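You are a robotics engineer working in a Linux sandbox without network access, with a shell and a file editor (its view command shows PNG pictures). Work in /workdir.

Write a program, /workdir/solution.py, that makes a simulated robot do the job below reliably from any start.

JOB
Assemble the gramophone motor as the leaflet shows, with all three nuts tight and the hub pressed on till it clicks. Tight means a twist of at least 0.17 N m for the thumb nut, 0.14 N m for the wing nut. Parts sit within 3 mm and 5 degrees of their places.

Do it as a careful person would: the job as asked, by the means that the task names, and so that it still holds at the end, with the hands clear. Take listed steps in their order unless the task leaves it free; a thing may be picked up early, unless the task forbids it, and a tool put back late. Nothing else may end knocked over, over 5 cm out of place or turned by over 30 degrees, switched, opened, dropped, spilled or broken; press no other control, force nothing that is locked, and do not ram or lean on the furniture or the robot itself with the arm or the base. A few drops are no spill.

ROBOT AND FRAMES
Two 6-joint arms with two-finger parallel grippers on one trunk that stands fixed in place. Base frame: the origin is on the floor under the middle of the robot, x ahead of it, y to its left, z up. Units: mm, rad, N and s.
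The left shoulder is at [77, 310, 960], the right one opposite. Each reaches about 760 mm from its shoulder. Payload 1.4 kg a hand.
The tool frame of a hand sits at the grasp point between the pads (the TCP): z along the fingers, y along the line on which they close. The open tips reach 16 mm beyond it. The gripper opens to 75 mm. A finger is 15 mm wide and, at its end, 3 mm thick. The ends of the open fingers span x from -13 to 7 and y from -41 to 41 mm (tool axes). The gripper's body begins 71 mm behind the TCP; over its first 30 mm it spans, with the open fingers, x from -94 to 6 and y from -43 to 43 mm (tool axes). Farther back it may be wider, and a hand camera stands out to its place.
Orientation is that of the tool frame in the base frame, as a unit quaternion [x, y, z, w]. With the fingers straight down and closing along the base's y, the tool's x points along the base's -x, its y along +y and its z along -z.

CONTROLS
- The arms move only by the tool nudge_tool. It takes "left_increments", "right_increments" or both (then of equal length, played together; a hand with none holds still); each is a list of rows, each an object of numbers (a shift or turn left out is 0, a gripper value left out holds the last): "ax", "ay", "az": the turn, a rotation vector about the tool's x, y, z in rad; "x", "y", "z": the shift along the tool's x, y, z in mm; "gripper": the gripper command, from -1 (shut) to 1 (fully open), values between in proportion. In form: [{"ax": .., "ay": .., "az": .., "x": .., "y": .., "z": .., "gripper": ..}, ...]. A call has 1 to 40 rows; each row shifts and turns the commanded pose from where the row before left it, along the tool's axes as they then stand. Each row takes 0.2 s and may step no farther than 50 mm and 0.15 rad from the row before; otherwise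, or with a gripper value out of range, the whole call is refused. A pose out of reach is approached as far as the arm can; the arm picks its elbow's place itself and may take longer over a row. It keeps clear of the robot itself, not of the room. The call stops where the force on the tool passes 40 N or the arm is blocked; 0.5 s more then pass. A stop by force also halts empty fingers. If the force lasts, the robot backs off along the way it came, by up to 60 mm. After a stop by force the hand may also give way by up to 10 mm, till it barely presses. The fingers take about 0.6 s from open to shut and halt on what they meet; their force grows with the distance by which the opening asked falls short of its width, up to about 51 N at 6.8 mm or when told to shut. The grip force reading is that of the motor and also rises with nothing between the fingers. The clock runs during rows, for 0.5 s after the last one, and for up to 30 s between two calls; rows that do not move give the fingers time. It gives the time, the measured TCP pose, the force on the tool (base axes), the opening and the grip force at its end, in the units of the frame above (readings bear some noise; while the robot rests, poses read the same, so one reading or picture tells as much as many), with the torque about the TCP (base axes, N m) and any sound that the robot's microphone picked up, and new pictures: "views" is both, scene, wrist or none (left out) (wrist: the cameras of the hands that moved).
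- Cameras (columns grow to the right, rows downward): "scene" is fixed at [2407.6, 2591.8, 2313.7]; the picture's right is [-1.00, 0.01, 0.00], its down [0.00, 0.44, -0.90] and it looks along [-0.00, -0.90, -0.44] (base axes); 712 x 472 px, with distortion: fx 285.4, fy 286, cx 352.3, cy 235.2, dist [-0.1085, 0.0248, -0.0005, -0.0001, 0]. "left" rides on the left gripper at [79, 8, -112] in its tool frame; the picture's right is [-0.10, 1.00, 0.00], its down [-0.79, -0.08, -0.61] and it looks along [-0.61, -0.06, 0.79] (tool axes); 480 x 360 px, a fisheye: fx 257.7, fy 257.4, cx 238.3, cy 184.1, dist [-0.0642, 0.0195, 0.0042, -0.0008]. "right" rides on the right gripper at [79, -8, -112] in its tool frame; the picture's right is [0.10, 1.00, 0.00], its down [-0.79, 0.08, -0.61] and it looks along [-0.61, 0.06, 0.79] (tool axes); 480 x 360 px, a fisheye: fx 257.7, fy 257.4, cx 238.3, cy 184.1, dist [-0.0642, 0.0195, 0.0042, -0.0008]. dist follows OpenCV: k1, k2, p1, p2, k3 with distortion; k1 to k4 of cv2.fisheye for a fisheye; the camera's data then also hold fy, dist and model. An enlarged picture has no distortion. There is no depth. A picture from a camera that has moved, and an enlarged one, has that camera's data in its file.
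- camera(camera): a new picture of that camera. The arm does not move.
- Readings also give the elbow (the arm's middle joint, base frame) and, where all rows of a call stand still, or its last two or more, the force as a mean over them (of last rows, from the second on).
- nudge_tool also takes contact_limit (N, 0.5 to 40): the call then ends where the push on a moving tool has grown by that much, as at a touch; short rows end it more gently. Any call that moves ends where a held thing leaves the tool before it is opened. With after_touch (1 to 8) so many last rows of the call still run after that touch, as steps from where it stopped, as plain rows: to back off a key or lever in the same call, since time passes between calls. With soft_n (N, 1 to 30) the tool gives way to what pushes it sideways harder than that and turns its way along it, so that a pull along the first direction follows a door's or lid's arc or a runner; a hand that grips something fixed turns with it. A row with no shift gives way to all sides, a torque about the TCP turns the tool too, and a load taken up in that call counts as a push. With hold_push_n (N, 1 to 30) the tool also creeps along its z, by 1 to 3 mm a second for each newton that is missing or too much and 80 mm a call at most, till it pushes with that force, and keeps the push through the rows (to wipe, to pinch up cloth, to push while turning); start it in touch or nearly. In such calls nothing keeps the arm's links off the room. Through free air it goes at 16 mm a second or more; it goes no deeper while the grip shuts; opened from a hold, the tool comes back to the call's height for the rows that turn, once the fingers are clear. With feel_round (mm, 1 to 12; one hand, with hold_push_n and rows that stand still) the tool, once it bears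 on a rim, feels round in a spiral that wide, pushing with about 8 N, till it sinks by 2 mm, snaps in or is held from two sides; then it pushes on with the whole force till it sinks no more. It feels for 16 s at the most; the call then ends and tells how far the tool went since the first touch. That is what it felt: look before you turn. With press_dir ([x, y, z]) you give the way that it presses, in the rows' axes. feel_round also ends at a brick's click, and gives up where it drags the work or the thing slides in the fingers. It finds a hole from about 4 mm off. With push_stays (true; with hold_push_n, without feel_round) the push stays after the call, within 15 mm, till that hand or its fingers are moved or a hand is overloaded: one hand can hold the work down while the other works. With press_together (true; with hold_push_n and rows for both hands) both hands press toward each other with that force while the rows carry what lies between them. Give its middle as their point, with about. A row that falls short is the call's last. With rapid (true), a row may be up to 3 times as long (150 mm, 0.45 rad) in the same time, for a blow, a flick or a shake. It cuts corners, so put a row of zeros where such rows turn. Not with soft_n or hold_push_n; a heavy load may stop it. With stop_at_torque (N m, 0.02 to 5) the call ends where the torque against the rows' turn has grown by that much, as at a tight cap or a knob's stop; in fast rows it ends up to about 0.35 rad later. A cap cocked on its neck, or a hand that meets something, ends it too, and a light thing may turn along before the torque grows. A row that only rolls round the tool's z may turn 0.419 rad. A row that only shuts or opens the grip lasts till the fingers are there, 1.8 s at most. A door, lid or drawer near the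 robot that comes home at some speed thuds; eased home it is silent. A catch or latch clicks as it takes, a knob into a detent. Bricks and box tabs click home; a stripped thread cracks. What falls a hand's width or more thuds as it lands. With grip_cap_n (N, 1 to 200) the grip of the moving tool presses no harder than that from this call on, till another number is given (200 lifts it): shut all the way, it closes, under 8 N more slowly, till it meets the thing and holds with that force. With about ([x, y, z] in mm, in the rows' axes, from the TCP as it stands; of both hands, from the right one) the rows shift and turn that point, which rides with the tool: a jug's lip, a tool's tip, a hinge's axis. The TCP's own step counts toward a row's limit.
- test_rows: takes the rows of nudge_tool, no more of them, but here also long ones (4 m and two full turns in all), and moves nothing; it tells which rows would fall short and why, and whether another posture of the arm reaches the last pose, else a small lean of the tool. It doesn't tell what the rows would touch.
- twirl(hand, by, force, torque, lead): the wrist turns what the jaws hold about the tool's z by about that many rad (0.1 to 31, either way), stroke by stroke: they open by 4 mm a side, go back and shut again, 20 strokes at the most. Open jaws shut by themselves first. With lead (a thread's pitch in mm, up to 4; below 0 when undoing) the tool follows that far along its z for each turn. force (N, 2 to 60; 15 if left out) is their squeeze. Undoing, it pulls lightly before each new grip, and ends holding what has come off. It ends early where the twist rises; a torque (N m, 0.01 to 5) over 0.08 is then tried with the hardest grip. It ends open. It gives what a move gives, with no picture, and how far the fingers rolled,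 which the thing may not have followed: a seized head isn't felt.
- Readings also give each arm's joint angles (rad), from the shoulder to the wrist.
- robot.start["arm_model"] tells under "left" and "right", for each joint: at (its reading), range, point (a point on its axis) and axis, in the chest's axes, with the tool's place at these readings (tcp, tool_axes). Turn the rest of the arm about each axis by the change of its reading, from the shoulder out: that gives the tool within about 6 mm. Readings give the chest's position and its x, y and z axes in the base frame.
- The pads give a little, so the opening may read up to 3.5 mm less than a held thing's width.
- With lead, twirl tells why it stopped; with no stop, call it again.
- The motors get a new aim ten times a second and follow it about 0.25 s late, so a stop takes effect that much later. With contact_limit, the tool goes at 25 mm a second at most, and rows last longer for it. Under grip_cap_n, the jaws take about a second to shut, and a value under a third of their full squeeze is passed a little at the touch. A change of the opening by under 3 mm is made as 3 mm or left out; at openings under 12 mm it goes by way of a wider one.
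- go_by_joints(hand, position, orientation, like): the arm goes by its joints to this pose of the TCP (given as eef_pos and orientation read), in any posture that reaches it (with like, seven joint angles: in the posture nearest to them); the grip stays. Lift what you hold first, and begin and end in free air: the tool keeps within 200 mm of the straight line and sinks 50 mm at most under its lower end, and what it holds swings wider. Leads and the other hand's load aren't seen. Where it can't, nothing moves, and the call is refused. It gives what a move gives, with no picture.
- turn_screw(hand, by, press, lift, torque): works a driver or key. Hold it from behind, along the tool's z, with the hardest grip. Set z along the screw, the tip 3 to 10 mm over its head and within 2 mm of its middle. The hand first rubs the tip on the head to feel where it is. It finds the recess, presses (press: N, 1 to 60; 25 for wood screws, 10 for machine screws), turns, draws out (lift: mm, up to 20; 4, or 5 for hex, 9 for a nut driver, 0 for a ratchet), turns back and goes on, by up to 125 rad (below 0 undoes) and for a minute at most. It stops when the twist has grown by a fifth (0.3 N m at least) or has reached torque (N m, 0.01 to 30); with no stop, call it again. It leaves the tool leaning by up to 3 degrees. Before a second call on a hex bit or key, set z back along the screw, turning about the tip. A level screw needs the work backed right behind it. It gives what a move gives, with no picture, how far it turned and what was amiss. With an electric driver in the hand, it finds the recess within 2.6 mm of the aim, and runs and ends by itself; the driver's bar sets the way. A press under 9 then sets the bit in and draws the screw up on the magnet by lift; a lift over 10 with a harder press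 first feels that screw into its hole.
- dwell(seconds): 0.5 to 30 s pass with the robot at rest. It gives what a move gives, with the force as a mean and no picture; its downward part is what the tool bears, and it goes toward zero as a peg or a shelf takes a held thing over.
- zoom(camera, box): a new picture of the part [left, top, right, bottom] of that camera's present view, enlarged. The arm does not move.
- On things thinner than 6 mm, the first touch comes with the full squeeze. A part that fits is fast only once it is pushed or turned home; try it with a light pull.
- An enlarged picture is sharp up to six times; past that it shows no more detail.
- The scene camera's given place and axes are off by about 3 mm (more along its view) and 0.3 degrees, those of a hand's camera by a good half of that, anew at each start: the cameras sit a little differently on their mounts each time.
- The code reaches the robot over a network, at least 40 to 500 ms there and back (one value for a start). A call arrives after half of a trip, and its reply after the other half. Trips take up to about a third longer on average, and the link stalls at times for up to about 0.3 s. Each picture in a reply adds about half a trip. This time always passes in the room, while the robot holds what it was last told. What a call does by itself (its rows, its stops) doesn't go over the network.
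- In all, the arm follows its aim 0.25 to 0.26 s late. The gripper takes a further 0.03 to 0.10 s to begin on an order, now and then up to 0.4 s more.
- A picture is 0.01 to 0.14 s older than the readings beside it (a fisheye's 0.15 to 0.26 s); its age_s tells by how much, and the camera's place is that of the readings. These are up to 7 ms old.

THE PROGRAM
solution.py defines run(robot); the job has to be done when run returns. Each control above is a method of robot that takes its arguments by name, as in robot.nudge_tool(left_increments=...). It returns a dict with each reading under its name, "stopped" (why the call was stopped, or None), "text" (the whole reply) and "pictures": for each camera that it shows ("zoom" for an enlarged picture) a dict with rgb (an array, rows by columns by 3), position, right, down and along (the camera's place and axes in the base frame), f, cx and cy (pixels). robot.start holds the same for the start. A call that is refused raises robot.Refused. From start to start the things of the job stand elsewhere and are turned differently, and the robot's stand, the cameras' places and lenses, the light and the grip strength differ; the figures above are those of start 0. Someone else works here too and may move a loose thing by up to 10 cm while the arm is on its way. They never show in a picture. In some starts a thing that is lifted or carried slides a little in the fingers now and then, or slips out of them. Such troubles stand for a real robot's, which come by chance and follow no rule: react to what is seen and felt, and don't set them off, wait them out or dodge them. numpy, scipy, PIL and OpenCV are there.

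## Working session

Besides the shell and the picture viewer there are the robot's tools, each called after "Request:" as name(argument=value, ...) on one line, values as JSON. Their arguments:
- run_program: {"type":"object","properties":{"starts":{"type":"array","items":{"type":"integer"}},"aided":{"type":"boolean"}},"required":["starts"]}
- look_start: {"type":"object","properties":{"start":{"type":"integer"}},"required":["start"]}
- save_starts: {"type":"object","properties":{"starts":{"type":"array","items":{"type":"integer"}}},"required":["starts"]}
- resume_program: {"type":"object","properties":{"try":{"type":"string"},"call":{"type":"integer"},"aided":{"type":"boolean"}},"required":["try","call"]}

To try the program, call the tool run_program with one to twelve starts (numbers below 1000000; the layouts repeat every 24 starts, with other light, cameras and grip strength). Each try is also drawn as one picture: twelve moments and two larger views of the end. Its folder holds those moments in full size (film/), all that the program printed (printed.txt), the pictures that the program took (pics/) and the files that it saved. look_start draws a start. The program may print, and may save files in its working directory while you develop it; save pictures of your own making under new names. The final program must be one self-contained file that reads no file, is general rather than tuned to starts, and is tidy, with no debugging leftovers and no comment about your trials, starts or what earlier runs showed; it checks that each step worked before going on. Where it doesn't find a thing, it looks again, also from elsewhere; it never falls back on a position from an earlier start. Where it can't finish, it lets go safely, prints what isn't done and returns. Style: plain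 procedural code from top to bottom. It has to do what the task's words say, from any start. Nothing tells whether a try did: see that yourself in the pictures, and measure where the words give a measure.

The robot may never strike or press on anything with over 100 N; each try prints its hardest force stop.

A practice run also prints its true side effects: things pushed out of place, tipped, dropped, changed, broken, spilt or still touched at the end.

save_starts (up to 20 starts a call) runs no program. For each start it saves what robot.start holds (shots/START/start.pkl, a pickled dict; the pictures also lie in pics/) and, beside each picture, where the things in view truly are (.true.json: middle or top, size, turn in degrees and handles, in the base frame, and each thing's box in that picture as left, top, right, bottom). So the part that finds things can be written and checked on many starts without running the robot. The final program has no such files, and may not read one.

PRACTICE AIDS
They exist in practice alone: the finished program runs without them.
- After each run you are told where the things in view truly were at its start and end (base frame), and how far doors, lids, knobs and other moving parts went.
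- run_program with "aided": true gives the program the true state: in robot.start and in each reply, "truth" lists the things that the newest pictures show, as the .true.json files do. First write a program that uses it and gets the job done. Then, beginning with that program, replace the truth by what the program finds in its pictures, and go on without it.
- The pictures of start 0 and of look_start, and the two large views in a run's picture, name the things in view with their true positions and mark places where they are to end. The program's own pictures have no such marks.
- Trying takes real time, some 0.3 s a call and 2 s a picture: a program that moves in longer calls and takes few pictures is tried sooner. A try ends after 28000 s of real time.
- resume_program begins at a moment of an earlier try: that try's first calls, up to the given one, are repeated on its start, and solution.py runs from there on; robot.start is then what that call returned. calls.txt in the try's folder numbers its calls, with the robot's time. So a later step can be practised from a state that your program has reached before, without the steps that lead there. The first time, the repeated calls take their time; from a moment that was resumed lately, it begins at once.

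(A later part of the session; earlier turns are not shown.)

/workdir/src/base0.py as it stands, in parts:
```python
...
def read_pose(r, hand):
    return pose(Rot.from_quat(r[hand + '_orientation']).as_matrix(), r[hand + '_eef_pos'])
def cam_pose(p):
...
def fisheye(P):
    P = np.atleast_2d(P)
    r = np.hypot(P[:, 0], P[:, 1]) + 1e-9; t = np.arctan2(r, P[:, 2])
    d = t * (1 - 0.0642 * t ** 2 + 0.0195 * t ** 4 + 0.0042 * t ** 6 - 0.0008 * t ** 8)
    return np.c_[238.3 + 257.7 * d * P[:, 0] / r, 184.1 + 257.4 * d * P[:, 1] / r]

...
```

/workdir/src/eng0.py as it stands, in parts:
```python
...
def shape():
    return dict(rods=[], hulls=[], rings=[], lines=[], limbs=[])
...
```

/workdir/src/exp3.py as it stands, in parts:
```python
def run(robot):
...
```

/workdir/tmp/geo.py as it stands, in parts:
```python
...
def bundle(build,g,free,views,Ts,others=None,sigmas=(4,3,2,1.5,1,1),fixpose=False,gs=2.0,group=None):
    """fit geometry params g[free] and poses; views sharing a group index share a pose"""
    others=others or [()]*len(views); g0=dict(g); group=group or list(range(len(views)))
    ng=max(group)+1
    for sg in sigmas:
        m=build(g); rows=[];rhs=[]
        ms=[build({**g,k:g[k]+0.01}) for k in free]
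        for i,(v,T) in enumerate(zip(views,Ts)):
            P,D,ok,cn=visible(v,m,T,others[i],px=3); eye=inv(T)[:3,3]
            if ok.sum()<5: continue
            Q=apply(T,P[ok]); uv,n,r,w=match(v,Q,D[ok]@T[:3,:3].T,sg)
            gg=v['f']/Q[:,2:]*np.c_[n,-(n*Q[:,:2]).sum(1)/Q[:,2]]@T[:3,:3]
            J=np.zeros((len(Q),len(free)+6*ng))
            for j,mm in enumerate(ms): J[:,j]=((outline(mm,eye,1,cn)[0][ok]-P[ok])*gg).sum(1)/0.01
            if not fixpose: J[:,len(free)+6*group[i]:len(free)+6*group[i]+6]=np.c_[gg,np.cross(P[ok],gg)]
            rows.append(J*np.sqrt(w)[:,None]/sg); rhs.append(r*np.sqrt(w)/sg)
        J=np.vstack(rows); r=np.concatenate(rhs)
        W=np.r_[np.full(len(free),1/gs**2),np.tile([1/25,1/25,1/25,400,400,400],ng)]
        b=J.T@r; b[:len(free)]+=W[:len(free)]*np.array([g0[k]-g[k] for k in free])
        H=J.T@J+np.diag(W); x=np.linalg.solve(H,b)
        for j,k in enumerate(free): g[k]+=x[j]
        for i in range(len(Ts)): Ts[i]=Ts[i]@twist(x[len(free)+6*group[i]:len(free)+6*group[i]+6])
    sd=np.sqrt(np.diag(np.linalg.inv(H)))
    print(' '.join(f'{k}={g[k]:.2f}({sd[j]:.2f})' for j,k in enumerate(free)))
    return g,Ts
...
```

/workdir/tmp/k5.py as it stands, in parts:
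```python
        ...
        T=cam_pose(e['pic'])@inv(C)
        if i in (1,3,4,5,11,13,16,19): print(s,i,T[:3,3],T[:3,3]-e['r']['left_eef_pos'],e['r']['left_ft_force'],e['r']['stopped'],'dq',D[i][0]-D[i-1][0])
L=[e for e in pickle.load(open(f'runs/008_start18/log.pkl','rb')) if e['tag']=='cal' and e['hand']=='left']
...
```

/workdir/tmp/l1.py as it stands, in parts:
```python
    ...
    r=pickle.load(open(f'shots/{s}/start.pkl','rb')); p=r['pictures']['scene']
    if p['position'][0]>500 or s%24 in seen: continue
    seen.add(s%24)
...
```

View /workdir/tmp/a.png

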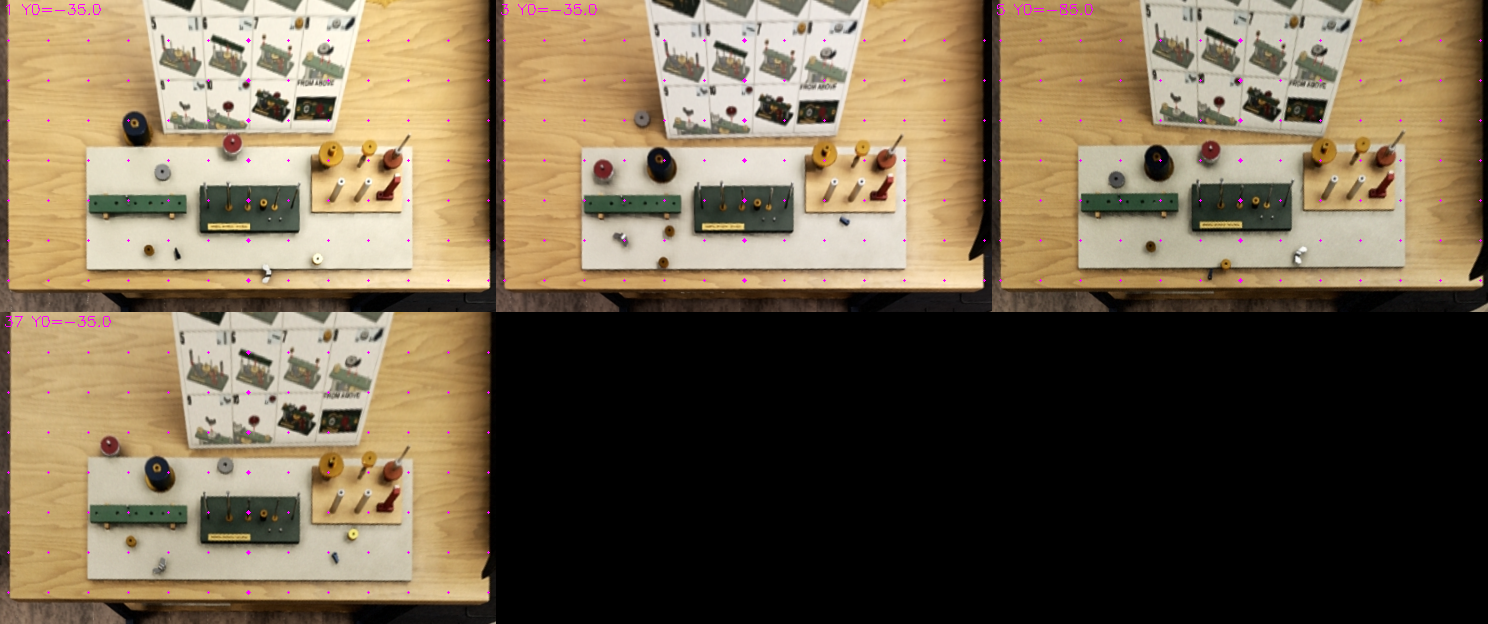

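```bash
cd /workdir; python3 -c "
import pickle
R=pickle.load(open('tmp/parts.pkl','rb'))
for k,g in R.items(): print(k,{a:round(float(b),2) for a,b in g.items()})
g=pickle.load(open('tmp/pegfit.pkl','rb'))[0]; print({a:round(float(b),2) for a,b in g.items()})
"
cat > src/10_math.py <<'EOF'
"""Assembles the gramophone motor. Lengths are in mm, angles in rad, poses are 4x4 matrices."""
from types import SimpleNamespace

import cv2
import numpy as np
from scipy.optimize import least_squares
from scipy.spatial import ConvexHull
from scipy.spatial.transform import Rotation

job = SimpleNamespace()     # what is known while the job runs; filled in by run()


# ---------------------------------------------------------------- poses

UP = np.array([0.0, 0.0, 1.0])
DEG = np.pi / 180


def unit(v):
    v = np.asarray(v, float)
    return v / (np.linalg.norm(v, axis=-1, keepdims=True) + 1e-12)


def rot(v):
    return cv2.Rodrigues(np.asarray(v, float))[0]


def rotvec(R):
    return Rotation.from_matrix(R).as_rotvec()


def pose(R=np.eye(3), p=(0, 0, 0)):
    T = np.eye(4)
    T[:3, :3], T[:3, 3] = R, p
    return T


def shift(x, y, z):
    return pose(p=(x, y, z))


def spin(angle):
    return pose(rot([0, 0, angle]))


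def inv(T):
    return pose(T[:3, :3].T, -T[:3, :3].T @ T[:3, 3])


def apply(T, points):
    return np.asarray(points, float) @ T[:3, :3].T + T[:3, 3]


def twist(x, pivot=np.zeros(3)):
    """The motion that turns by x[3:] about the pivot and shifts by x[:3]."""
    R = rot(x[3:])
    return pose(R, pivot + x[:3] - R @ pivot)


def untwist(T, pivot=np.zeros(3)):
    return np.r_[apply(T, pivot) - pivot, rotvec(T[:3, :3])]


def turn_onto(a, b):
    """The least rotation that takes direction a to direction b."""
    a, b = unit(a), unit(b)
    axis = np.cross(a, b)
    if np.linalg.norm(axis) < 1e-9:
        axis = np.cross(a, [0.6, 0.8, 0.0])
    return rot(unit(axis) * np.arccos(np.clip(a @ b, -1, 1)))


def angle_between(a, b):
    return np.arccos(np.clip(unit(a) @ unit(b), -1, 1))


def heading(T):
    return np.arctan2(T[1, 0], T[0, 0])


def wrap(angle, period=2 * np.pi):
    return (angle + period / 2) % period - period / 2


def downward(yaw, lean):
    """Fingers down with the camera behind them, facing yaw, the tips leaning forward by lean."""
    return rot([0, 0, yaw]) @ rot([0, -lean, 0]) @ np.diag([-1.0, 1.0, -1.0])


# ---------------------------------------------------------------- the arms' geometry

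HANDS = {'left': 1.0, 'right': -1.0}
WRIST = np.array([-44.0, 0.0, -166.3])
UPPER_ARM, FOREARM, WRIST_LINK, ELBOW_BEND = 264.0, 252.2, 74.0, 0.2401
JOINT_LOW = np.array([-2.583, -1.536, ELBOW_BEND, -1.536, 0.035, -2.059])
JOINT_HIGH = np.array([3.019, 2.059, 3.054, 1.536, 3.107, 2.059])


def shoulder(hand):
    return np.array([60.0, 300.0 * HANDS[hand], 960.0])


def forward(hand, q):
    """The tool's pose at six joint angles."""
    side = HANDS[hand]
    a, b, c = q[1], q[1] + q[2] - ELBOW_BEND, q[1] + q[2] + q[3]
    out = 20 + UPPER_ARM * np.sin(a) + FOREARM * np.sin(b) + WRIST_LINK * np.sin(c)
    up = UPPER_ARM * np.cos(a) + FOREARM * np.cos(b) + WRIST_LINK * np.cos(c)
    swing = rot([0, 0, -side * q[0]])
    R = swing @ rot([0, c, 0]) @ rot([side * (np.pi / 2 - q[4]), 0, 0]) @ rot([0, 0, -side * q[5]])
    return pose(R, shoulder(hand) + swing @ [out, 0, up] - R @ WRIST)


def backward(hand, T):
    """The six joint angles for a pose of the tool, or None if it is too far."""
    side = HANDS[hand]
    w = apply(T, WRIST) - shoulder(hand)
    swing = np.arctan2(w[1], w[0])
    R = rot([0, 0, -swing]) @ T[:3, :3]
    c = np.arctan2(R[0, 2], R[2, 2]) % (2 * np.pi)
    out = np.hypot(w[0], w[1]) - 20 - WRIST_LINK * np.sin(c)
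    up = w[2] - WRIST_LINK * np.cos(c)
    cosine = (out ** 2 + up ** 2 - UPPER_ARM ** 2 - FOREARM ** 2) / (2 * UPPER_ARM * FOREARM)
    if abs(cosine) > 1:
        return None
    bend = np.arccos(cosine)
    a = np.arctan2(out, up) - np.arctan2(FOREARM * np.sin(bend), UPPER_ARM + FOREARM * cosine)
    return np.array([-side * swing, a, bend + ELBOW_BEND, c - a - bend - ELBOW_BEND,
                     np.pi / 2 + side * np.arcsin(np.clip(R[1, 2], -1, 1)),
                     -side * np.arctan2(R[1, 0], R[1, 1])])


EOF
cat > src/20_solids.py <<'EOF'
# ---------------------------------------------------------------- solids
# A solid holds samples of its visible edges, the rods and convex hulls that hide things behind
# them, and coloured convex lumps that stand for its bulk.

SAMPLE = 0.5
POINT, ALONG, FACE_A, FACE_B, BRIGHT = (slice(i, i + 3) for i in range(0, 15, 3))
LIMB, CREASE, TOOTH = 15, 16, 17


def solid():
    return SimpleNamespace(edges=np.zeros((0, 18)), rods=np.zeros((0, 5)), hulls=[], lumps=[])


def add_edge(m, points, along, face_a, face_b, bright=(0, 0, 0), limb=0.0, crease=1.0, tooth=0.0):
    """bright points to the edge's brighter side; limb is the radius of a round flank; crease is the
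    edge's weight where both of its faces show."""
    rows = np.zeros((len(points), 18))
    for columns, value in ((POINT, points), (ALONG, along), (FACE_A, face_a), (FACE_B, face_b),
                           (BRIGHT, bright), (LIMB, limb), (CREASE, crease), (TOOTH, tooth)):
        rows[:, columns] = value
    m.edges = np.vstack([m.edges, rows])


def steps_along(length):
    count = max(1, int(length / SAMPLE))
    return (np.arange(count) + 0.5) / count


def add_line(m, a, b, face_a, face_b, **kind):
    a, b = np.asarray(a, float), np.asarray(b, float)
    points = a + np.outer(steps_along(np.linalg.norm(b - a)), b - a)
    add_edge(m, points, unit(b - a), face_a, face_b, **kind)


def spokes(angles):
    return np.c_[np.cos(angles), np.sin(angles), np.zeros(len(angles))]


def add_ring(m, centre, radius, face_a, face_b, hole=False):
    """The faces' normals are given as (outward, upward)."""
    out = spokes(2 * np.pi * steps_along(2 * np.pi * radius))
    add_edge(m, centre + radius * out, np.cross(UP, out), face_a[0] * out + face_a[1] * UP,
             face_b[0] * out + face_b[1] * UP, bright=out * hole)


def add_bore(m, x, y, z, radius, facing=1):
    add_ring(m, (x, y, z), radius, (0, facing), (0, facing), hole=True)


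def add_rod(m, colour, x, y, radius, z0, z1, top_radius=None):
    top_radius = top_radius or radius
    m.rods = np.vstack([m.rods, (x, y, min(radius, top_radius), z0, z1)])
    out = spokes(np.arange(20) * np.pi / 10)
    m.lumps.append((np.vstack([(x, y, z0) + radius * out, (x, y, z1) + top_radius * out]), colour))


def add_lathe(m, colour, profile, x=0.0, y=0.0):
    """A turned piece; its profile of (radius, height) runs from below up. Inner corners get a ring."""
    profile = np.array(profile, float)
    normals = unit(np.diff(profile, axis=0)[:, ::-1] * [1, -1])
    for (radius, z), before, after in zip(profile[1:], normals, normals[1:]):
        add_ring(m, (x, y, z), radius, before, after)
    for (r0, z0), (r1, z1) in zip(profile, profile[1:]):
        if z1 > z0:
            add_rod(m, colour, x, y, r0, z0, z1, r1)
            t = steps_along(z1 - z0)
            for side in (1, -1):
                add_edge(m, (x, y, z0) + np.outer(t * (z1 - z0), UP), UP, 0, 0,
                         limb=side * (r0 + t * (r1 - r0)))


def add_post(m, x, y, radius, z0, z1, point, tip_radius):
    add_lathe(m, 'steel', [(radius, z0), (radius, z1 - point), (tip_radius, z1), (0, z1)], x, y)


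def add_hull(m, colour, corners):
    corners = np.asarray(corners, float)
    m.hulls.append(np.unique(ConvexHull(corners).equations.round(4), axis=0))
    m.lumps.append((corners, colour))


def add_prism(m, colour, base, rise, dark=False, skip=(), **kind):
    """A convex polygon drawn out along rise; the sides listed in skip get no edges."""
    base, rise = np.asarray(base, float), np.asarray(rise, float)
    add_hull(m, colour, np.vstack([base, base + rise]))
    up, following = unit(rise), np.roll(base, -1, 0)
    outs = unit(np.cross(following - base, up))
    outs *= np.sign(((base - base.mean(0)) * outs).sum(1))[:, None]
    for i, (a, b, out) in enumerate(zip(base, following, outs)):
        if i in skip:
            continue
        lines = [(a, b, -up), (a + rise, b + rise, up)]
        if (i - 1) % len(base) not in skip:
            lines.append((a, a + rise, outs[i - 1]))
        for start, end, face in lines:
            add_line(m, start, end, out, face, bright=(out + face) * dark, **kind)


def oblong(x0, x1, y0, y1, z):
    return np.array([(x0, y0, z), (x1, y0, z), (x1, y1, z), (x0, y1, z)], float)


def add_box(m, colour, x0, x1, y0, y1, z0, z1, **kind):
    add_prism(m, colour, oblong(x0, x1, y0, y1, z0), (0, 0, z1 - z0), **kind)


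def add_gear(m, colour, count, tooth, z0, z1, uprights=False):
    """tooth lists the corners of one tooth as (fraction of the pitch, radius)."""
    radii = [radius for _, radius in tooth]
    add_rod(m, colour, 0, 0, max(radii), z0, z1)
    m.rods[-1, 2] = min(radii)
    angles = [(i + part) * 2 * np.pi / count for i in range(count) for part, _ in tooth]
    corners = spokes(angles) * np.tile(radii, count)[:, None]
    outs = unit(np.cross(np.roll(corners, -1, 0) - corners, UP))
    for i, (a, b, out) in enumerate(zip(corners, np.roll(corners, -1, 0), outs)):
        add_line(m, a + z1 * UP, b + z1 * UP, out, UP, tooth=1)
        add_line(m, a + z0 * UP, b + z0 * UP, out, -UP, tooth=1, crease=0)
        if uprights and radii[i % len(tooth)] == max(radii):
            add_line(m, a + z0 * UP, a + z1 * UP, out, outs[i - 1], tooth=1)


def spur(root, tip):
    return [(-0.4, root), (-0.1, tip), (0.1, tip), (0.4, root)]


def joined(pieces):
    """One solid from upright (solid, pose) pieces; how their teeth are turned counts as unknown."""
    whole = solid()
    for m, T in pieces:
        edges = m.edges[m.edges[:, TOOTH] == 0]
        edges[:, :15] = (edges[:, :15].reshape(-1, 3) @ T[:3, :3].T).reshape(-1, 15)
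        edges[:, POINT] += T[:3, 3]
        whole.edges = np.vstack([whole.edges, edges])
        for x, y, radius, z0, z1 in m.rods:
            x, y, lift = apply(T, (x, y, 0))
            whole.rods = np.vstack([whole.rods, (x, y, radius, z0 + lift, z1 + lift)])
        whole.hulls += [planes @ inv(T) for planes in m.hulls]
        whole.lumps += [(apply(T, corners), colour) for corners, colour in m.lumps]
    return whole


def corners_of(m):
    return np.vstack([corners for corners, _ in m.lumps])


def hidden(m, eye, points, inset=0.25):
    """Which of the points the solid hides from the eye; all in the solid's frame."""
    rays = eye - points
    x, y, radius, z0, z1 = m.rods.T
    px, py = points[:, :1] - x, points[:, 1:2] - y
    a = (rays[:, :2] ** 2).sum(1)[:, None] + 1e-9
    b = px * rays[:, :1] + py * rays[:, 1:2]
    square = b * b - a * (px * px + py * py - (radius - inset) ** 2)
    root = np.sqrt(np.maximum(square, 0))
    low = (z0 + inset / 2 - points[:, 2:]) / (rays[:, 2:] + 1e-9)
    high = (z1 - inset / 2 - points[:, 2:]) / (rays[:, 2:] + 1e-9)
    enter = np.maximum(np.maximum((-b - root) / a, np.minimum(low, high)), 0)
    leave = np.minimum(np.minimum((-b + root) / a, np.maximum(low, high)), 1)
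    covered = ((square > 0) & (enter < leave)).any(1)
    for planes in m.hulls:
        rate = rays @ planes[:, :3].T + 1e-9
        t = -(points @ planes[:, :3].T + planes[:, 3] + inset) / rate
        enter = np.maximum(np.where(rate < 0, t, 0).max(1), 0)
        covered |= enter < np.minimum(np.where(rate > 0, t, 1).min(1), 1)
    return covered


EOF
cat > src/30_vision.py <<'EOF'
# ---------------------------------------------------------------- fitting solids to pictures

def make_view(rgb, f, centre, camera):
    """A pinhole picture with its colour gradients; camera is the camera's pose."""
    smooth = cv2.GaussianBlur(rgb.astype(np.float32), (0, 0), 1.0)
    gradient = np.dstack([cv2.Sobel(smooth, -1, dx, 1 - dx, scale=0.125) for dx in (1, 0)])
    faint = 1.5 + 2.5 * np.median(np.linalg.norm(gradient, axis=2))
    return SimpleNamespace(rgb=rgb, smooth=smooth, gx=gradient[..., :3].copy(), gy=gradient[..., 3:].copy(),
                           faint=faint, f=f, centre=np.array(centre, float), camera=camera, blockers=[])


def project(view, points):
    q = apply(inv(view.camera), points)
    return view.f * q[..., :2] / np.maximum(q[..., 2:], 1.0) + view.centre


def ray_through(view, pixel):
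    return unit(view.camera[:3, :3] @ np.r_[(np.asarray(pixel) - view.centre) / view.f, 1])


def pixel_size(view, point):
    return np.linalg.norm(point - view.camera[:3, 3]) / view.f


def in_sight(view, points, blockers=()):
    pixels = project(view, points)
    seen = ((pixels > 3) & (pixels < np.array(view.rgb.shape[1::-1]) - 4)).all(1)
    seen &= apply(inv(view.camera), points)[:, 2] > 20
    for m, T in list(view.blockers) + list(blockers):
        back, i = inv(T), np.flatnonzero(seen)
        seen[i] = ~hidden(m, apply(back, view.camera[:3, 3]), apply(back, points[i]))
    return seen


def own_outline(m, eye, spacing):
    """The edge samples of a solid that show from the eye, with round flanks moved to their limbs."""
    edges = m.edges[::max(1, int(spacing / SAMPLE))].copy()
    rays = eye - edges[:, POINT]
    faces = ((rays * edges[:, FACE_A]).sum(1) > 0).astype(int) + ((rays * edges[:, FACE_B]).sum(1) > 0)
    edges[:, CREASE] = np.where(edges[:, LIMB] != 0, 1, np.choose(faces, [0, 1, edges[:, CREASE]]))
    edges, rays = edges[edges[:, CREASE] > 0], rays[edges[:, CREASE] > 0] * [1, 1, 0]
    radius, far = edges[:, LIMB:LIMB + 1], np.linalg.norm(rays, axis=1)[:, None] + 1e-9
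    sine = np.minimum(abs(radius) / far, 1)
    edges[:, POINT] += (np.cross(UP, rays) * radius * np.sqrt(1 - sine ** 2) + rays * abs(radius) * sine) / far
    edges = edges[sine[:, 0] < 1]
    return edges[~hidden(m, eye, edges[:, POINT])]


def outline(view, m, T, blockers=(), spacing=3.0):
    """The visible edge samples of a solid at pose T, about spacing pixels apart."""
    size = pixel_size(view, apply(T, m.edges[::20, POINT].mean(0)))
    edges = own_outline(m, apply(inv(T), view.camera[:3, 3]), spacing * size)
    return edges[in_sight(view, apply(T, edges[:, POINT]), blockers)]


def in_picture(view, edges, T):
    """Pixels and normals of edge samples, and how a shift in space moves each along its normal."""
    M = inv(view.camera) @ T
    q, along = apply(M, edges[:, POINT]), edges[:, ALONG] @ M[:3, :3].T
    tangent = along[:, :2] * q[:, 2:] - q[:, :2] * along[:, 2:]
    normals = unit(tangent[:, ::-1] * [-1, 1])
    slope = np.c_[normals, -(normals * q[:, :2]).sum(1) / q[:, 2]] * view.f / q[:, 2:]
    return view.f * q[:, :2] / q[:, 2:] + view.centre, normals, slope @ view.camera[:3, :3].T


def nearest_edges(view, pixels, normals, brighter, width):
    """For each sample the offset along its normal to the best edge within about width pixels, and
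    how clear that edge is, from 0 to 1."""
    reach = int(np.ceil(2.5 * width)) + 1
    steps = np.arange(-reach, reach + 1)
    line = pixels[:, None] + steps[:, None] * normals[:, None]
    grids = [(line + k * normals[:, None, ::-1] * [-1, 1]).astype(np.float32) for k in (-1.0, 1.0)]
    gx, gy = (sum(cv2.remap(g, grid, None, cv2.INTER_LINEAR) for grid in grids) / 2 for g in (view.gx, view.gy))
    across = gx * normals[:, None, :1] + gy * normals[:, None, 1:]
    power = (across ** 2).sum(2)
    clear = power / (power + view.faint ** 2) * (power / ((gx ** 2 + gy ** 2).sum(2) + 1e-6)) ** 4
    clear *= np.where(across.sum(2) * brighter[:, None] < 0, 0.1, 1)
    size = np.sqrt(power)
    a, b, c = size[:, :-2], size[:, 1:-1], size[:, 2:]
    peak = (b > a) & (b >= c)
    offsets = steps[1:-1] + peak * 0.5 * (a - c) / np.minimum(a - 2 * b + c, -1e-6)
    clear = peak * clear[:, 1:-1] * np.exp(-0.5 * (offsets / width) ** 2)
    best = np.arange(len(clear)), clear.argmax(1)
    return offsets[best], clear[best]


def matches(view, edges, T, width):
    pixels, normals, slope = in_picture(view, edges, T)
    brighter = (slope * (edges[:, BRIGHT] @ T[:3, :3].T)).sum(1)
    return (slope, *nearest_edges(view, pixels, normals, brighter, width))


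def fit(views, m, T, spread, pivot=None, blockers=(), search=2.0, prior=None):
    """Moves a solid from pose T onto the edges in the pictures, looking about search mm far. spread
    tells how far its shift and its turn about the pivot may be expected to lie from the prior."""
    prior = T if prior is None else prior
    pivot = apply(prior, corners_of(m).mean(0)) if pivot is None else np.asarray(pivot, float)
    belief = np.diag(1 / np.square(spread, dtype=float))
    reaches = search * np.array([1, 1, 0.7, 0.5, 0.35, 0.2, 0.1, 0.1])
    for i, reach in enumerate(reaches):
        if i in (0, 2, 5):
            shown = [outline(view, m, T, blockers) for view in views]
        info, pull, found, total = np.zeros((6, 6)), np.zeros(6), 0.0, 0.0
        for view, edges in zip(views, shown):
            if len(edges) == 0:
                continue
            width = np.clip(reach / pixel_size(view, pivot), 1.2, 14) if i < 7 else 1.3
            slope, offsets, clear = matches(view, edges, T, width)
            J = np.c_[slope, np.cross(apply(T, edges[:, POINT]) - pivot, slope)]
            weights = clear * edges[:, CREASE] / (width + 0.5) ** 2
            info += J.T @ (J * weights[:, None])
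            pull += J.T @ (weights * offsets)
            found, total = found + clear @ edges[:, CREASE], total + edges[:, CREASE].sum()
        step = np.linalg.solve(info + belief, pull - belief @ untwist(T @ inv(prior), pivot))
        T = twist(step, pivot) @ T
    return SimpleNamespace(pose=T, score=found / (total + 10), found=found, total=total, info=info, pivot=pivot)


def edge_maps(view, shrink):
    """How well an edge of each of twelve directions fits near each pixel of the shrunk picture."""
    small = cv2.resize(view.smooth, None, fx=1 / shrink, fy=1 / shrink, interpolation=cv2.INTER_AREA)
    gx, gy = (cv2.Sobel(small, -1, dx, 1 - dx, scale=0.125) for dx in (1, 0))
    whole = (gx ** 2 + gy ** 2).sum(2) + 1e-6
    faint = 5 + 3 * np.sqrt(np.median(whole))
    maps = []
    for angle in np.arange(12) * np.pi / 12:
        power = ((gx * float(np.cos(angle)) + gy * float(np.sin(angle))) ** 2).sum(2)
        clear = power / (power + faint ** 2) * (power / whole) ** 4
        maps.append(cv2.GaussianBlur(cv2.dilate(clear, np.ones((3, 3))), (0, 0), 0.8))
    return np.array(maps, np.float32)


def sweep(view, m, poses, reach, grain, blockers=()):
    """Slides the solid over the picture, up to reach mm from each of the poses, in steps of about
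    grain mm. Gives the best place for each pose, the best of them first."""
    middle = apply(poses[0], corners_of(m).mean(0))
    size = pixel_size(view, middle)
    shrink = max(1, int(round(grain / size)))
    span = int(reach / size / shrink) + 1
    maps = np.pad(edge_maps(view, shrink), ((0, 0), (span, span + 1), (span, span + 1)))
    windows = np.lib.stride_tricks.sliding_window_view(maps, (2 * span + 1,) * 2, axis=(1, 2))
    results = []
    for T in poses:
        edges = outline(view, m, T, blockers, spacing=2.5 * shrink)
        pixels, normals, _ = in_picture(view, edges, T)
        u, v = np.round((pixels.T + 0.5) / shrink - 0.5).astype(int)
        direction = np.round(np.arctan2(normals[:, 1], normals[:, 0]) * 12 / np.pi).astype(int) % 12
        scores = windows[direction, v, u].sum(0) / (len(edges) + 10)
        best = np.unravel_index(scores.argmax(), scores.shape)
        here = project(view, middle)
        there = here + (np.array(best[::-1]) - span) * shrink
        turn = rotvec(turn_onto(ray_through(view, here), ray_through(view, there)))
        results.append((scores.max(), twist(np.r_[0, 0, 0, turn], view.camera[:3, 3]) @ T))
    return [T for _, T in sorted(results, key=lambda result: -result[0])]


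EOF
cat > src/25_things.py <<'EOF'
# ---------------------------------------------------------------- the things of the job
# Each stands on z = 0. A part's origin lies on the axis of its bore.

STUD, ARBOR, WHEEL_POST, BUSH, GOVERNOR_POST = 100.0, 50.0, 5.0, -31.0, -59.0     # y on the bed
PLATE_TOP, WASHER_TOP, BRIDGE_LEVEL, BRIDGE_TOP = 16.0, 18.0, 78.0, 84.0          # z on the bed
BRAKE_X, BRAKE_PINS = -31.0, (-46.0, -72.0)
PAWL_PIN, STOP_PIN = (11.5, 25.0), (-4.5, 21.5)
BOARD_TOP, TABLE_TOP = 752.0, 740.0


def make_bed():
    m = solid()
    add_box(m, 'dark', -54.6, 54.6, -119.6, 119.6, 0.4, 15.6, dark=True, crease=0)
    label = oblong(-52, -38, 0, 100, PLATE_TOP)
    for a, b in zip(label, np.roll(label, -1, 0)):
        add_line(m, a, b, UP, UP, bright=unit(np.cross(UP, b - a)))
    for y in (STUD, -STUD):
        add_post(m, 0, y, 3, PLATE_TOP, 103, 1.5, 2)
    for y, washer, radius, top, point, tip in ((ARBOR, 7.95, 4, 105, 1.6, 2.95), (WHEEL_POST, 6.95, 3, 85, 2, 1.2),
                                               (GOVERNOR_POST, 6.35, 2.45, 85, 2, 1)):
        add_lathe(m, 'brass', [(washer, PLATE_TOP), (washer, WASHER_TOP), (0, WASHER_TOP)], 0, y)
        add_post(m, 0, y, radius, WASHER_TOP, top, point, tip)
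    add_lathe(m, 'brass', [(7.9, PLATE_TOP), (7.9, 36), (0, 36)], 0, BUSH)
    add_bore(m, 0, BUSH, 36, 3.6)
    for y in BRAKE_PINS:
        add_post(m, BRAKE_X, y, 2.25, PLATE_TOP, 25.1, 1.5, 1.4)
    return m


def make_barrel():
    m = solid()
    add_gear(m, 'brass', 72, spur(34.75, 37), 0, 4)
    add_lathe(m, 'dark', [(40, 4), (29, 4), (29, 30.7), (0, 30.7)])
    add_lathe(m, 'brass', [(8.8, 30.7), (8.8, 32), (0, 32)])
    add_bore(m, 0, 0, 32, 4.25)
    add_bore(m, 0, 0, 0, 4.25, facing=-1)
    return m


def make_spindle():
    m = solid()
    add_lathe(m, 'steel', [(0, 0), (2, 0), (3.45, 2), (3.45, 21.5)])
    add_gear(m, 'red', 44, spur(20.8, 22.8), 21.5, 25.5)
    add_lathe(m, 'steel', [(9, 25.5), (3.45, 25.5), (3.45, 35)])
    add_lathe(m, 'steel', [(8.7, 35), (8.7, 48)])
    add_lathe(m, 'steel', [(8, 48), (3.45, 48), (3.45, 88), (2, 90), (0, 90)])
    return m


def make_second_wheel():
    m = solid()
    add_lathe(m, 'steel', [(9.3, 0), (9.3, 11)])
    add_lathe(m, 'brass', [(6.3, 11), (6.3, 34)])
    add_gear(m, 'brass', 56, spur(26.9, 29), 34, 38)
    add_lathe(m, 'brass', [(20, 38), (9, 38), (9, 55.7), (0, 55.7)])
    add_bore(m, 0, 0, 55.9, 3.15)
    return m


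def make_governor():
    m = solid()
    add_lathe(m, 'steel', [(0, 0), (5, 0), (5, 17), (6.7, 17), (6.7, 27), (4.75, 27), (4.75, 50.6)])
    add_rod(m, 'dark', 0, 0, 13, 37, 47)
    add_lathe(m, 'brass', [(0, 50.6), (16, 50.6), (16, 58), (0, 58)])
    add_bore(m, 0, 0, 58, 2.55)
    return m


def make_brake():
    m = solid()
    add_box(m, 'red', -8.8, 8.8, -18.85, 18.85, 0, 10)
    add_box(m, 'red', -5.75, 6.8, -6.8, 6.8, 10, 61)
    add_box(m, 'steel', 6.8, 14, -4.8, 4.8, 52, 60)
    for y in (-13, 13):
        add_bore(m, 0, y, 10, 2.9)
    return m


def make_pillar():
    m = solid()
    add_lathe(m, 'steel', [(0, 0.2), (8, 0.2), (8, 61.8), (0, 61.8)])
    add_bore(m, 0, 0, 62, 3.3)
    add_bore(m, 0, 0, 0, 3.3, facing=-1)
    return m


def make_bridge():
    m = solid()
    add_box(m, 'green', -20, 20, -116, 116, 0, 6)
    for y, radius in ((STUD, 3.4), (-STUD, 3.4), (ARBOR, 4.4), (WHEEL_POST, 3.3), (BUSH, 3.8), (GOVERNOR_POST, 2.8)):
        add_bore(m, 0, y, 6, radius)
    add_post(m, *PAWL_PIN, 2.2, 6, 19, 1.5, 1)
    add_post(m, *STOP_PIN, 1.5, 6, 14, 1, 0.8)
    return m


def make_thumb_nut():
    m = solid()
    add_lathe(m, 'brass', [(0, 0), (7, 0), (7, 4.2), (11.7, 4.2), (11.7, 14), (0, 14)])
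    add_bore(m, 0, 0, 14, 3.35)
    add_bore(m, 0, 0, 0, 3.35, facing=-1)
    return m


def make_ratchet():
    m = solid()
    add_gear(m, 'steel', 24, [(0, 17), (0.15, 19.6)], 0, 8, uprights=True)
    add_bore(m, 0, 0, 8, 4.28)
    add_bore(m, 0, 0, 0, 4.28, facing=-1)
    return m


def make_pawl():
    m = solid()
    add_lathe(m, 'dark', [(0, 0), (5.45, 0), (5.45, 10), (0, 10)])
    add_prism(m, 'dark', [(3.2, -3.7, 0), (20.5, -2, 0), (18.2, 3.05, 0), (3.2, 4.4, 0)], (0, 0, 10), skip=(3,))
    add_bore(m, 0, 0, 10, 2.5)
    add_bore(m, 0, 0, 0, 2.5, facing=-1)
    return m


def make_wing_nut():
    m = solid()
    add_lathe(m, 'steel', [(0, 0), (8, 0), (8, 11.4), (0, 11.4)])
    add_bore(m, 0, 0, 11.4, 4.5)
    add_bore(m, 0, 0, 0, 4.5, facing=-1)
    wing = [(8, 2.3), (21, 8.6), (21.5, 11), (21.5, 20), (13.2, 21), (8, 11.9)]
    for side in (1, -1):
        add_prism(m, 'steel', [(-2, side * y, z) for y, z in wing], (4, 0, 0), skip=(5,))
    return m


def make_hub():
    m = solid()
    add_lathe(m, 'steel', [(0, 0), (10.8, 0), (10.8, 12.6), (24, 12.6), (24, 20.8), (0, 20.8)])
    add_lathe(m, 'red', [(22.2, 20.8), (22.2, 21.8), (0, 21.8)])
    add_lathe(m, 'steel', [(9, 21.8), (3.5, 21.8), (3.5, 29.5), (1.5, 32), (0, 32)])
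    return m


EOF
cat > tmp/dev.py <<'EOF'
import sys,pickle,time,json,glob
for _f in sorted(glob.glob('/workdir/src/[1-8][0-9]_*.py')): exec(compile(open(_f).read(),_f,'exec'))
np.set_printoptions(precision=2,suppress=True,linewidth=200)
def cam_pose(p):
    u,_,vt=np.linalg.svd(np.array([p['right'],p['down'],p['along']],float).T); return pose(u@vt,p['position'])
def rpose(r,h): return pose(Rotation.from_quat(r[h+'_orientation']).as_matrix(),r[h+'_eef_pos'])
def pview(p,cam=None): return make_view(p['rgb'],p['f'],(p['cx'],p['cy']),cam_pose(p) if cam is None else cam)
def sheet(ims,cols,out,w=None):
    w=w or ims[0].shape[1]
    ims=[cv2.resize(np.ascontiguousarray(i),(w,w*i.shape[0]//i.shape[1]),interpolation=cv2.INTER_AREA) for i in ims]
    H=max(i.shape[0] for i in ims); ims=[np.vstack([i,np.zeros((H-i.shape[0],w,3),np.uint8)]) for i in ims]
    while len(ims)%cols: ims.append(np.zeros_like(ims[0]))
    cv2.imwrite(out,np.vstack([np.hstack(ims[i:i+cols]) for i in range(0,len(ims),cols)]))
def draw(view,items,k=2,text='',gamma=0.75,blockers=()):
    im=cv2.resize((255*(view.rgb[:,:,::-1]/255.)**gamma).astype(np.uint8),None,fx=k,fy=k,interpolation=cv2.INTER_CUBIC)
    for i,(m,T) in enumerate(items):
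        e=outline(view,m,T,[o for j,o in enumerate(items) if j!=i]+list(blockers),spacing=4)
        if not len(e): continue
        uv=in_picture(view,e,T)[0]; w=matches(view,e,T,1.3)[2]
        for p,ww in zip(uv,w): cv2.circle(im,tuple(np.round(((p+0.5)*k-0.5)*8).astype(int)),8,(0,255,0) if ww>0.3 else (255,0,255),-1,cv2.LINE_AA,3)
    im=np.ascontiguousarray(im[::-1,::-1]); cv2.putText(im,text,(5,30),0,1,(0,0,255),2); return im
def bundle(build,g,free,views,Ts,widths=(5,4,3,2,1.5,1.3,1.3),gs=1.0,spread=(3,3,3,.03,.03,.03),group=None,blockers=None,pivots=None):
    """geometry fit; Ts are poses per group"""
    global steps_along
    g=dict(g); g0=dict(g); group=group or list(range(len(views))); T0=list(Ts); Ts=list(Ts); nf=len(free); orig=steps_along
    for width in widths:
        rec=[]
        def record(L): rec.append(orig(L)); return rec[-1]
        steps_along=record; m=build(g); ms=[]
        for k in free:
            it=iter(rec); steps_along=lambda L: next(it); ms.append(build({**g,k:g[k]+0.01}))
        steps_along=orig
        m.edges[:,TOOTH]=np.arange(len(m.edges))
        H=np.zeros((nf+6*len(Ts),)*2); b=np.zeros(len(H)); sc=[]
        for i,v in enumerate(views):
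            T=Ts[group[i]]; e=outline(v,m,T,blockers[i] if blockers else ())
            if len(e)<5: continue
            idx=e[:,TOOTH].astype(int); slope,r,w=matches(v,e,T,width); sc.append(w.mean()); w=w*e[:,CREASE]/(width+.5)**2
            J=np.zeros((len(e),len(H))); radial=unit(e[:,POINT]-m.edges[idx,POINT])
            for j,mm in enumerate(ms):
                d=mm.edges[idx,POINT]-m.edges[idx,POINT]+radial*(abs(mm.edges[idx,LIMB])-abs(m.edges[idx,LIMB]))[:,None]
                J[:,j]=((d@T[:3,:3].T)*slope).sum(1)/0.01
            piv=T0[group[i]][:3,3] if pivots is None else pivots[group[i]]
            J[:,nf+6*group[i]:nf+6*group[i]+6]=np.c_[slope,np.cross(apply(T,e[:,POINT])-piv,slope)]
            H+=J.T@(J*w[:,None]); b+=J.T@(w*r)
        W=np.r_[np.full(nf,1/gs**2),np.tile(1/np.square(spread),len(Ts))]
        P=[T0[i][:3,3] if pivots is None else pivots[i] for i in range(len(Ts))]
        b-=W*np.concatenate([[g[k]-g0[k] for k in free]]+[untwist(T@inv(t0),p) for T,t0,p in zip(Ts,T0,P)])
        H+=np.diag(W); x=np.linalg.solve(H,b)
        for j,k in enumerate(free): g[k]+=x[j]
        Ts=[twist(x[nf+6*i:nf+6*i+6],P[i])@T for i,T in enumerate(Ts)]
    sd=np.sqrt(np.diag(np.linalg.inv(H)))
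    print(' '.join(f'{k}={g[k]:.2f}({sd[j]:.2f})' for j,k in enumerate(free)),'score',np.round(np.mean(sc),2))
    return g,Ts
def undist(p,f=600,c=(240,240),n=480):
    u,v=np.meshgrid(np.arange(n),np.arange(n)); P=np.stack([(u-c[0])/f,(v-c[1])/f,np.ones_like(u)],-1).reshape(1,-1,3)
    K=np.array([[p['f'],0,p['cx']],[0,p['fy'],p['cy']],[0,0,1]])
    uv=cv2.fisheye.projectPoints(P,np.zeros(3),np.zeros(3),K,np.array(p['dist'][:4],float))[0].reshape(n,n,2).astype(np.float32)
    return dict(p,rgb=cv2.remap(p['rgb'],uv,None,cv2.INTER_CUBIC),f=f,cx=c[0],cy=c[1])
EOF
cat > tmp/f3.py <<'EOF'
exec(open('/workdir/tmp/dev.py').read())
def fingers(g,gap=75):
    m=solid()
    for s in (1,-1):
        P=lambda x,y,z: np.array([x,s*(gap/2+y),z]); out=np.array([0,s,0.])
        inner=[P(g['ix0'],g['iy0'],g['iz0']),P(-32,g['iy1'],-12),P(-58,g['iy2'],-36)]
        outer=[P(6,g['oy0'],g['oz0']),P(6,g['oy1'],-12),P(6,g['oy2'],-25),P(6,g['oy3'],-40)]
        for a,b in zip(inner,inner[1:]): add_line(m,a,b,-out,(-1,0,1),bright=-out)
        for a,b in zip(outer,outer[1:]): add_line(m,a,b,out,(1,0,0),bright=out)
        add_line(m,P(g['tx'],g['ty'],16),inner[0],-out,UP,bright=-out) if 0 else None
        add_line(m,P(6,0,g['tz']),P(6,1.8,g['tz']),(1,0,0),UP,bright=UP)
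        add_line(m,P(6,g['ty'],g['tz']),P(-6.5,g['ty'],g['tz']),-out,UP,bright=-out)
        m.lumps.append((np.array(inner+outer),'dark'))
    return m
g=dict(ix0=-6.5,iy0=0,iz0=16,iy1=0,iy2=1.5,oy0=1.8,oz0=15,oy1=7,oy2=12,oy3=19,tz=16,ty=0,tx=6)
V=[];Ts=[];piv=[]
for s in range(40):
    r=pickle.load(open(f'shots/{s}/start.pkl','rb'))
    for h in ('left','right'):
        p=r['pictures'][h]; C=inv(rpose(r,h))@cam_pose(p); v=pview(undist(p,400),C)
        m=fingers(g); T=sweep(v,m,[np.eye(4)],6,0.5)[0]; F=fit([v],m,T,(1.5,1.5,1.5,.004,.004,.004),pivot=C[:3,3],prior=np.eye(4))
        V.append(v); Ts.append(np.eye(4)); piv.append(C[:3,3])
g,Ts=bundle(fingers,g,'iy0 iy1 iy2 oy0 oy1 oy2 oy3 tz ty'.split(),V,Ts,widths=(8,8,6,5,4,3,2,1.5,1.3),spread=(1.5,1.5,1.5,.004,.004,.004),pivots=piv,gs=3)
X=np.array([untwist(T,p) for T,p in zip(Ts,piv)])*[1,1,1,57,57,57]; print(X[::2].mean(0),X[1::2].mean(0),X[::2].std(0),X[1::2].std(0))
sheet([draw(V[i],[(fingers(g),Ts[i])])[100:620,130:830] for i in range(4)],2,'tmp/a.png')
EOF
python3 tmp/f3.py
```

```text
second {'r0': 28.54, 'r1': 28.87, 'z1': 38.08, 'ph': 0.02, 'tip': 1.97, 'root': 2.4}
spindle {'r0': 22.08, 'r1': 22.57, 'z1': 25.34, 'ph': 0.0, 'tip': 1.7, 'root': 3.41}
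barrel {'z1': 3.92, 'ph': -0.03, 'r': 28.93, 'zd': 30.73, 'c': 0.01, 'rh': 8.77, 'h': 4.26}
ratchet {'r0': 12.18, 'r1': 20.87, 'saw': 13.83, 'h': 4.53}
pawl {'r': 5.47, 'h': 2.6, 'a': 4.89, 'bx': 18.86, 'by': 3.17, 'cx': 21.14, 'cy': -2.0, 'd': -4.1}
nut {'r': 11.99, 'z': 4.31, 'rc': 6.97, 'h': 3.42}
wing {'r': 8.24, 'z': 11.43, 'h': 4.63, 't': 1.99, 'x0': 8.04, 'z0': 2.28, 'x1': 21.38, 'z1': 8.61, 'x2': 22.12, 'z2': 10.94, 'x3': 22.12, 'z3': 20.6, 'x4': 13.19, 'z4': 20.97, 'x5': 7.95, 'z5': 11.9}
hub {'rb': 10.78, 'z0': 12.58, 'z1': 20.82, 'rf': 22.19, 'z2': 21.81, 'rp': 3.47, 'z3': 29.92, 'z4': 31.92, 'rt': 1.4}
bridge {'w': 23.2, 'l': 117.12, 'hs': 3.84, 'ha': 4.32, 'h2': 3.45, 'hb': 4.37, 'h3': 2.92, 'px': 9.22, 'py': 23.53, 'pr': 1.99, 'pz': 18.26, 'pt': 1.07, 'sx': -6.02, 'sy': 20.52, 'sr': 1.48, 'sz': 12.06, 'st': 0.02}
{'pr': 7.95, 'prt': 7.52, 'ph': 3.33, 'w_pr': 9.02, 'w_pz': 11.0, 'w_sr': 6.29, 'w_g0': 36.0, 'w_g1': 38.08, 'w_hr': 9.01, 'w_h': 3.13, 'g_sr': 5.01, 'g_p0': 16.94, 'g_p1': 26.81, 'g_pr': 6.67, 'g_tr': 4.74, 'g_d0': 50.69, 'g_d1': 57.89, 'g_dr': 15.93, 'g_h': 2.52, 's_kr': 10.95, 's_kz': 15.99, 's_r': 3.43, 's_g1': 26.0, 's_rt': 1.96, 's_pr': 8.72, 's_p0': 34.94, 's_p1': 48.04, 'bx': -35.11, 'b_w': 8.82, 'b_l': 18.84, 'b_z': 10.11, 'c0': -5.75, 'c1': 6.77, 'cw': 6.78, 'cz': 61.04, 'p1': 13.94, 'pw': 4.79, 'pz0': 51.84, 'pz1': 59.9, 'b_h': 2.88, 'hx': 0.26}
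iy0=0.36(0.05) iy1=1.48(0.04) iy2=4.21(0.05) oy0=2.99(0.09) oy1=7.97(0.10) oy2=13.56(0.12) oy3=19.75(0.11) tz=15.89(0.20) ty=0.35(0.07) score 0.77
[-0.14 -0.32 -1.17  0.1  -0.04  0.11] [-0.43  0.83  1.14  0.01 -0.02 -0.14] [1.37 0.91 1.48 0.1  0.09 0.09] [1.42 1.   1.9  0.09 0.08 0.08]/workdir/src/30_vision.py:107: RuntimeWarning: divide by zero encountered in scalar divide
  width = np.clip(reach / pixel_size(view, pivot), 1.2, 14) if i < 7 else 1.3
```

View /workdir/tmp/a.png

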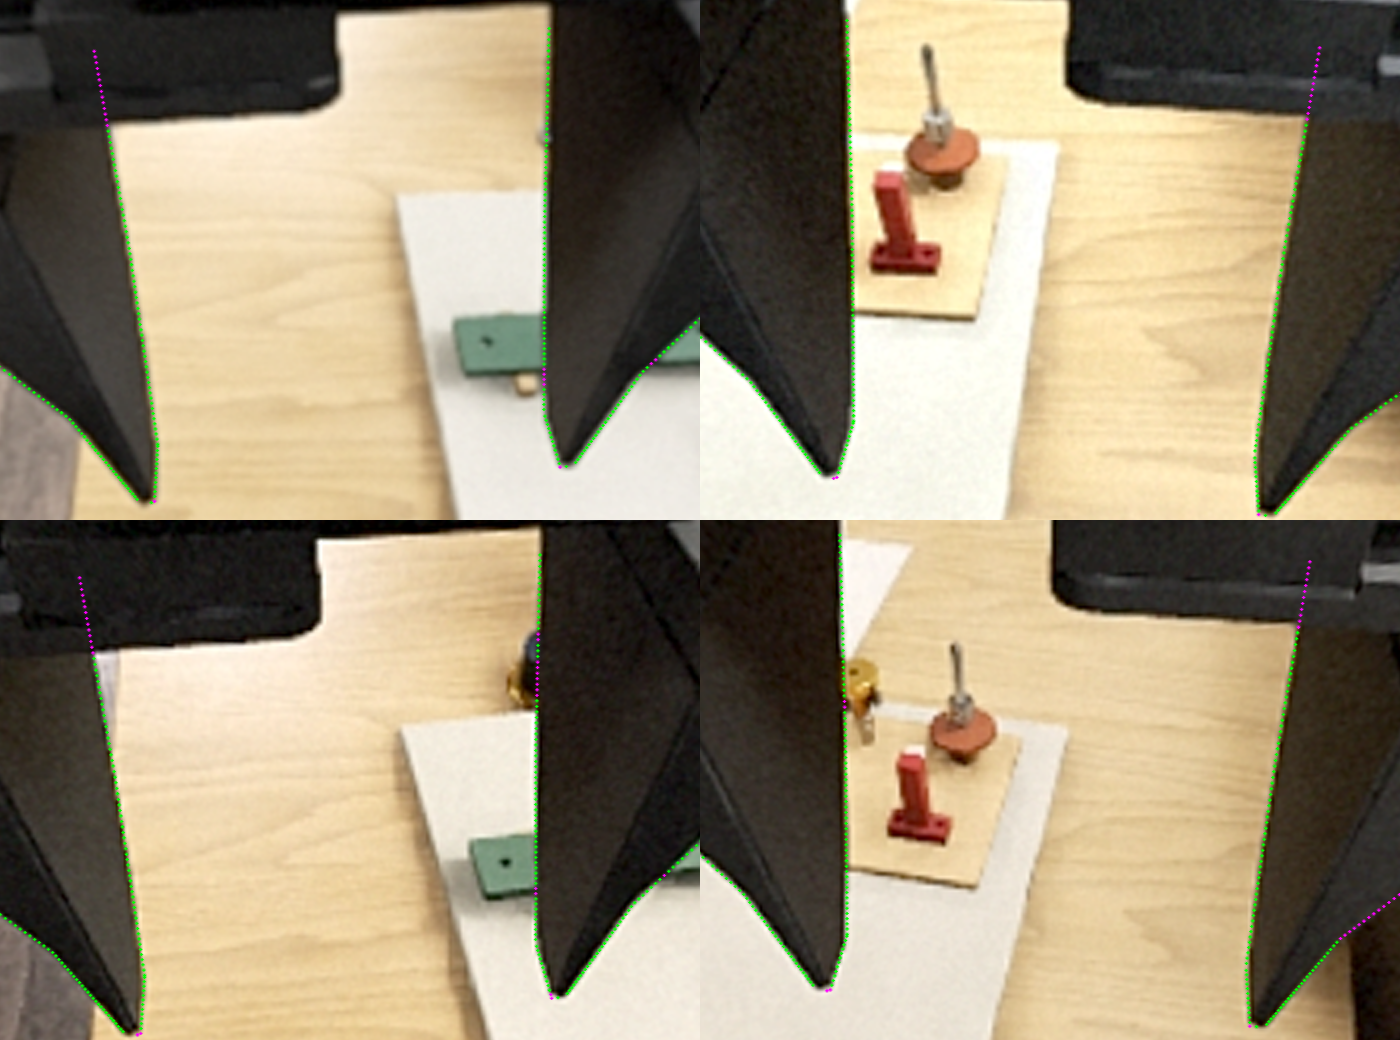

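```bash
cd /workdir; cat > tmp/b1.py <<'EOF'
exec(open('/workdir/tmp/dev.py').read())
L=pickle.load(open('runs/007_start1/log.pkl','rb')); cal=pickle.load(open('tmp/cal7.pkl','rb'))
def bridge(g):
    m=solid(); add_box(m,'green',g['x0'],g['x1'],-g['l'],g['l'],g['z0'],6)
    for y,k in ((100,'hs'),(-100,'hs'),(50,'ha'),(5,'h2'),(-31,'hb'),(-59,'h3')): add_bore(m,0,y,6,g[k])
    for p in 'ps': add_post(m,g[p+'x'],g[p+'y'],g[p+'r'],6,g[p+'z'],g[p+'c'],g[p+'t']); add_ring(m,(g[p+'x'],g[p+'y'],6),g[p+'r'],(0,1),(0,1))
    return m
g=dict(x0=-22,x1=22,z0=0,l=116,hs=3.6,ha=4.3,h2=3.4,hb=4.2,h3=2.9,px=10,py=24,pr=2.1,pz=18.5,pt=1,pc=1.5,sx=-5.5,sy=21,sr=1.5,sz=13,st=.8,sc=1)
V=[pview(L[i]['pic'],cal[i]) for i in range(25,31)]; m=bridge(g); T0=shift(475,233,762)
Ts=[fit([v],m,sweep(v,m,[T0],8,0.5)[0],(2,2,2,.005,.005,.005),search=3).pose for v in V]
print([T[:3,3] for T in Ts])
g,Ts=bundle(bridge,g,list(g),V,Ts,widths=(14,12,10,8,8,6,6,4,4,3,2,1.5,1.3),spread=(2,2,2,.005,.005,.005),gs=2)
print([T[:3,3] for T in Ts])
sheet([draw(v,[(bridge(g),T)]) for v,T in zip(V,Ts)],3,'tmp/a.png',560)
EOF
python3 tmp/b1.py
```

```text
[array([475.46, 235.11, 762.65]), array([476.77, 231.39, 762.34]), array([478.08, 237.76, 761.51]), array([474.8 , 232.93, 763.1 ]), array([477.13, 232.33, 762.53]), array([477.66, 232.77, 760.54])]
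x0=-20.91(0.06) x1=21.41(0.07) z0=-1.30(0.04) l=116.64(0.10) hs=3.54(0.05) ha=4.54(0.05) h2=3.61(0.06) hb=4.42(0.05) h3=2.97(0.09) px=10.60(0.07) py=23.44(0.08) pr=2.07(0.04) pz=17.65(0.14) pt=0.99(0.15) pc=1.19(0.17) sx=-5.22(0.07) sy=20.45(0.09) sr=1.52(0.05) sz=12.38(0.15) st=1.08(0.15) sc=0.58(0.19) score 0.64
[array([472.17, 235.92, 767.28]), array([475.93, 233.14, 763.19]), array([475.76, 235.45, 763.67]), array([472.15, 232.52, 766.91]), array([476.33, 233.62, 763.44]), array([474.89, 236.19, 763.55])]
```

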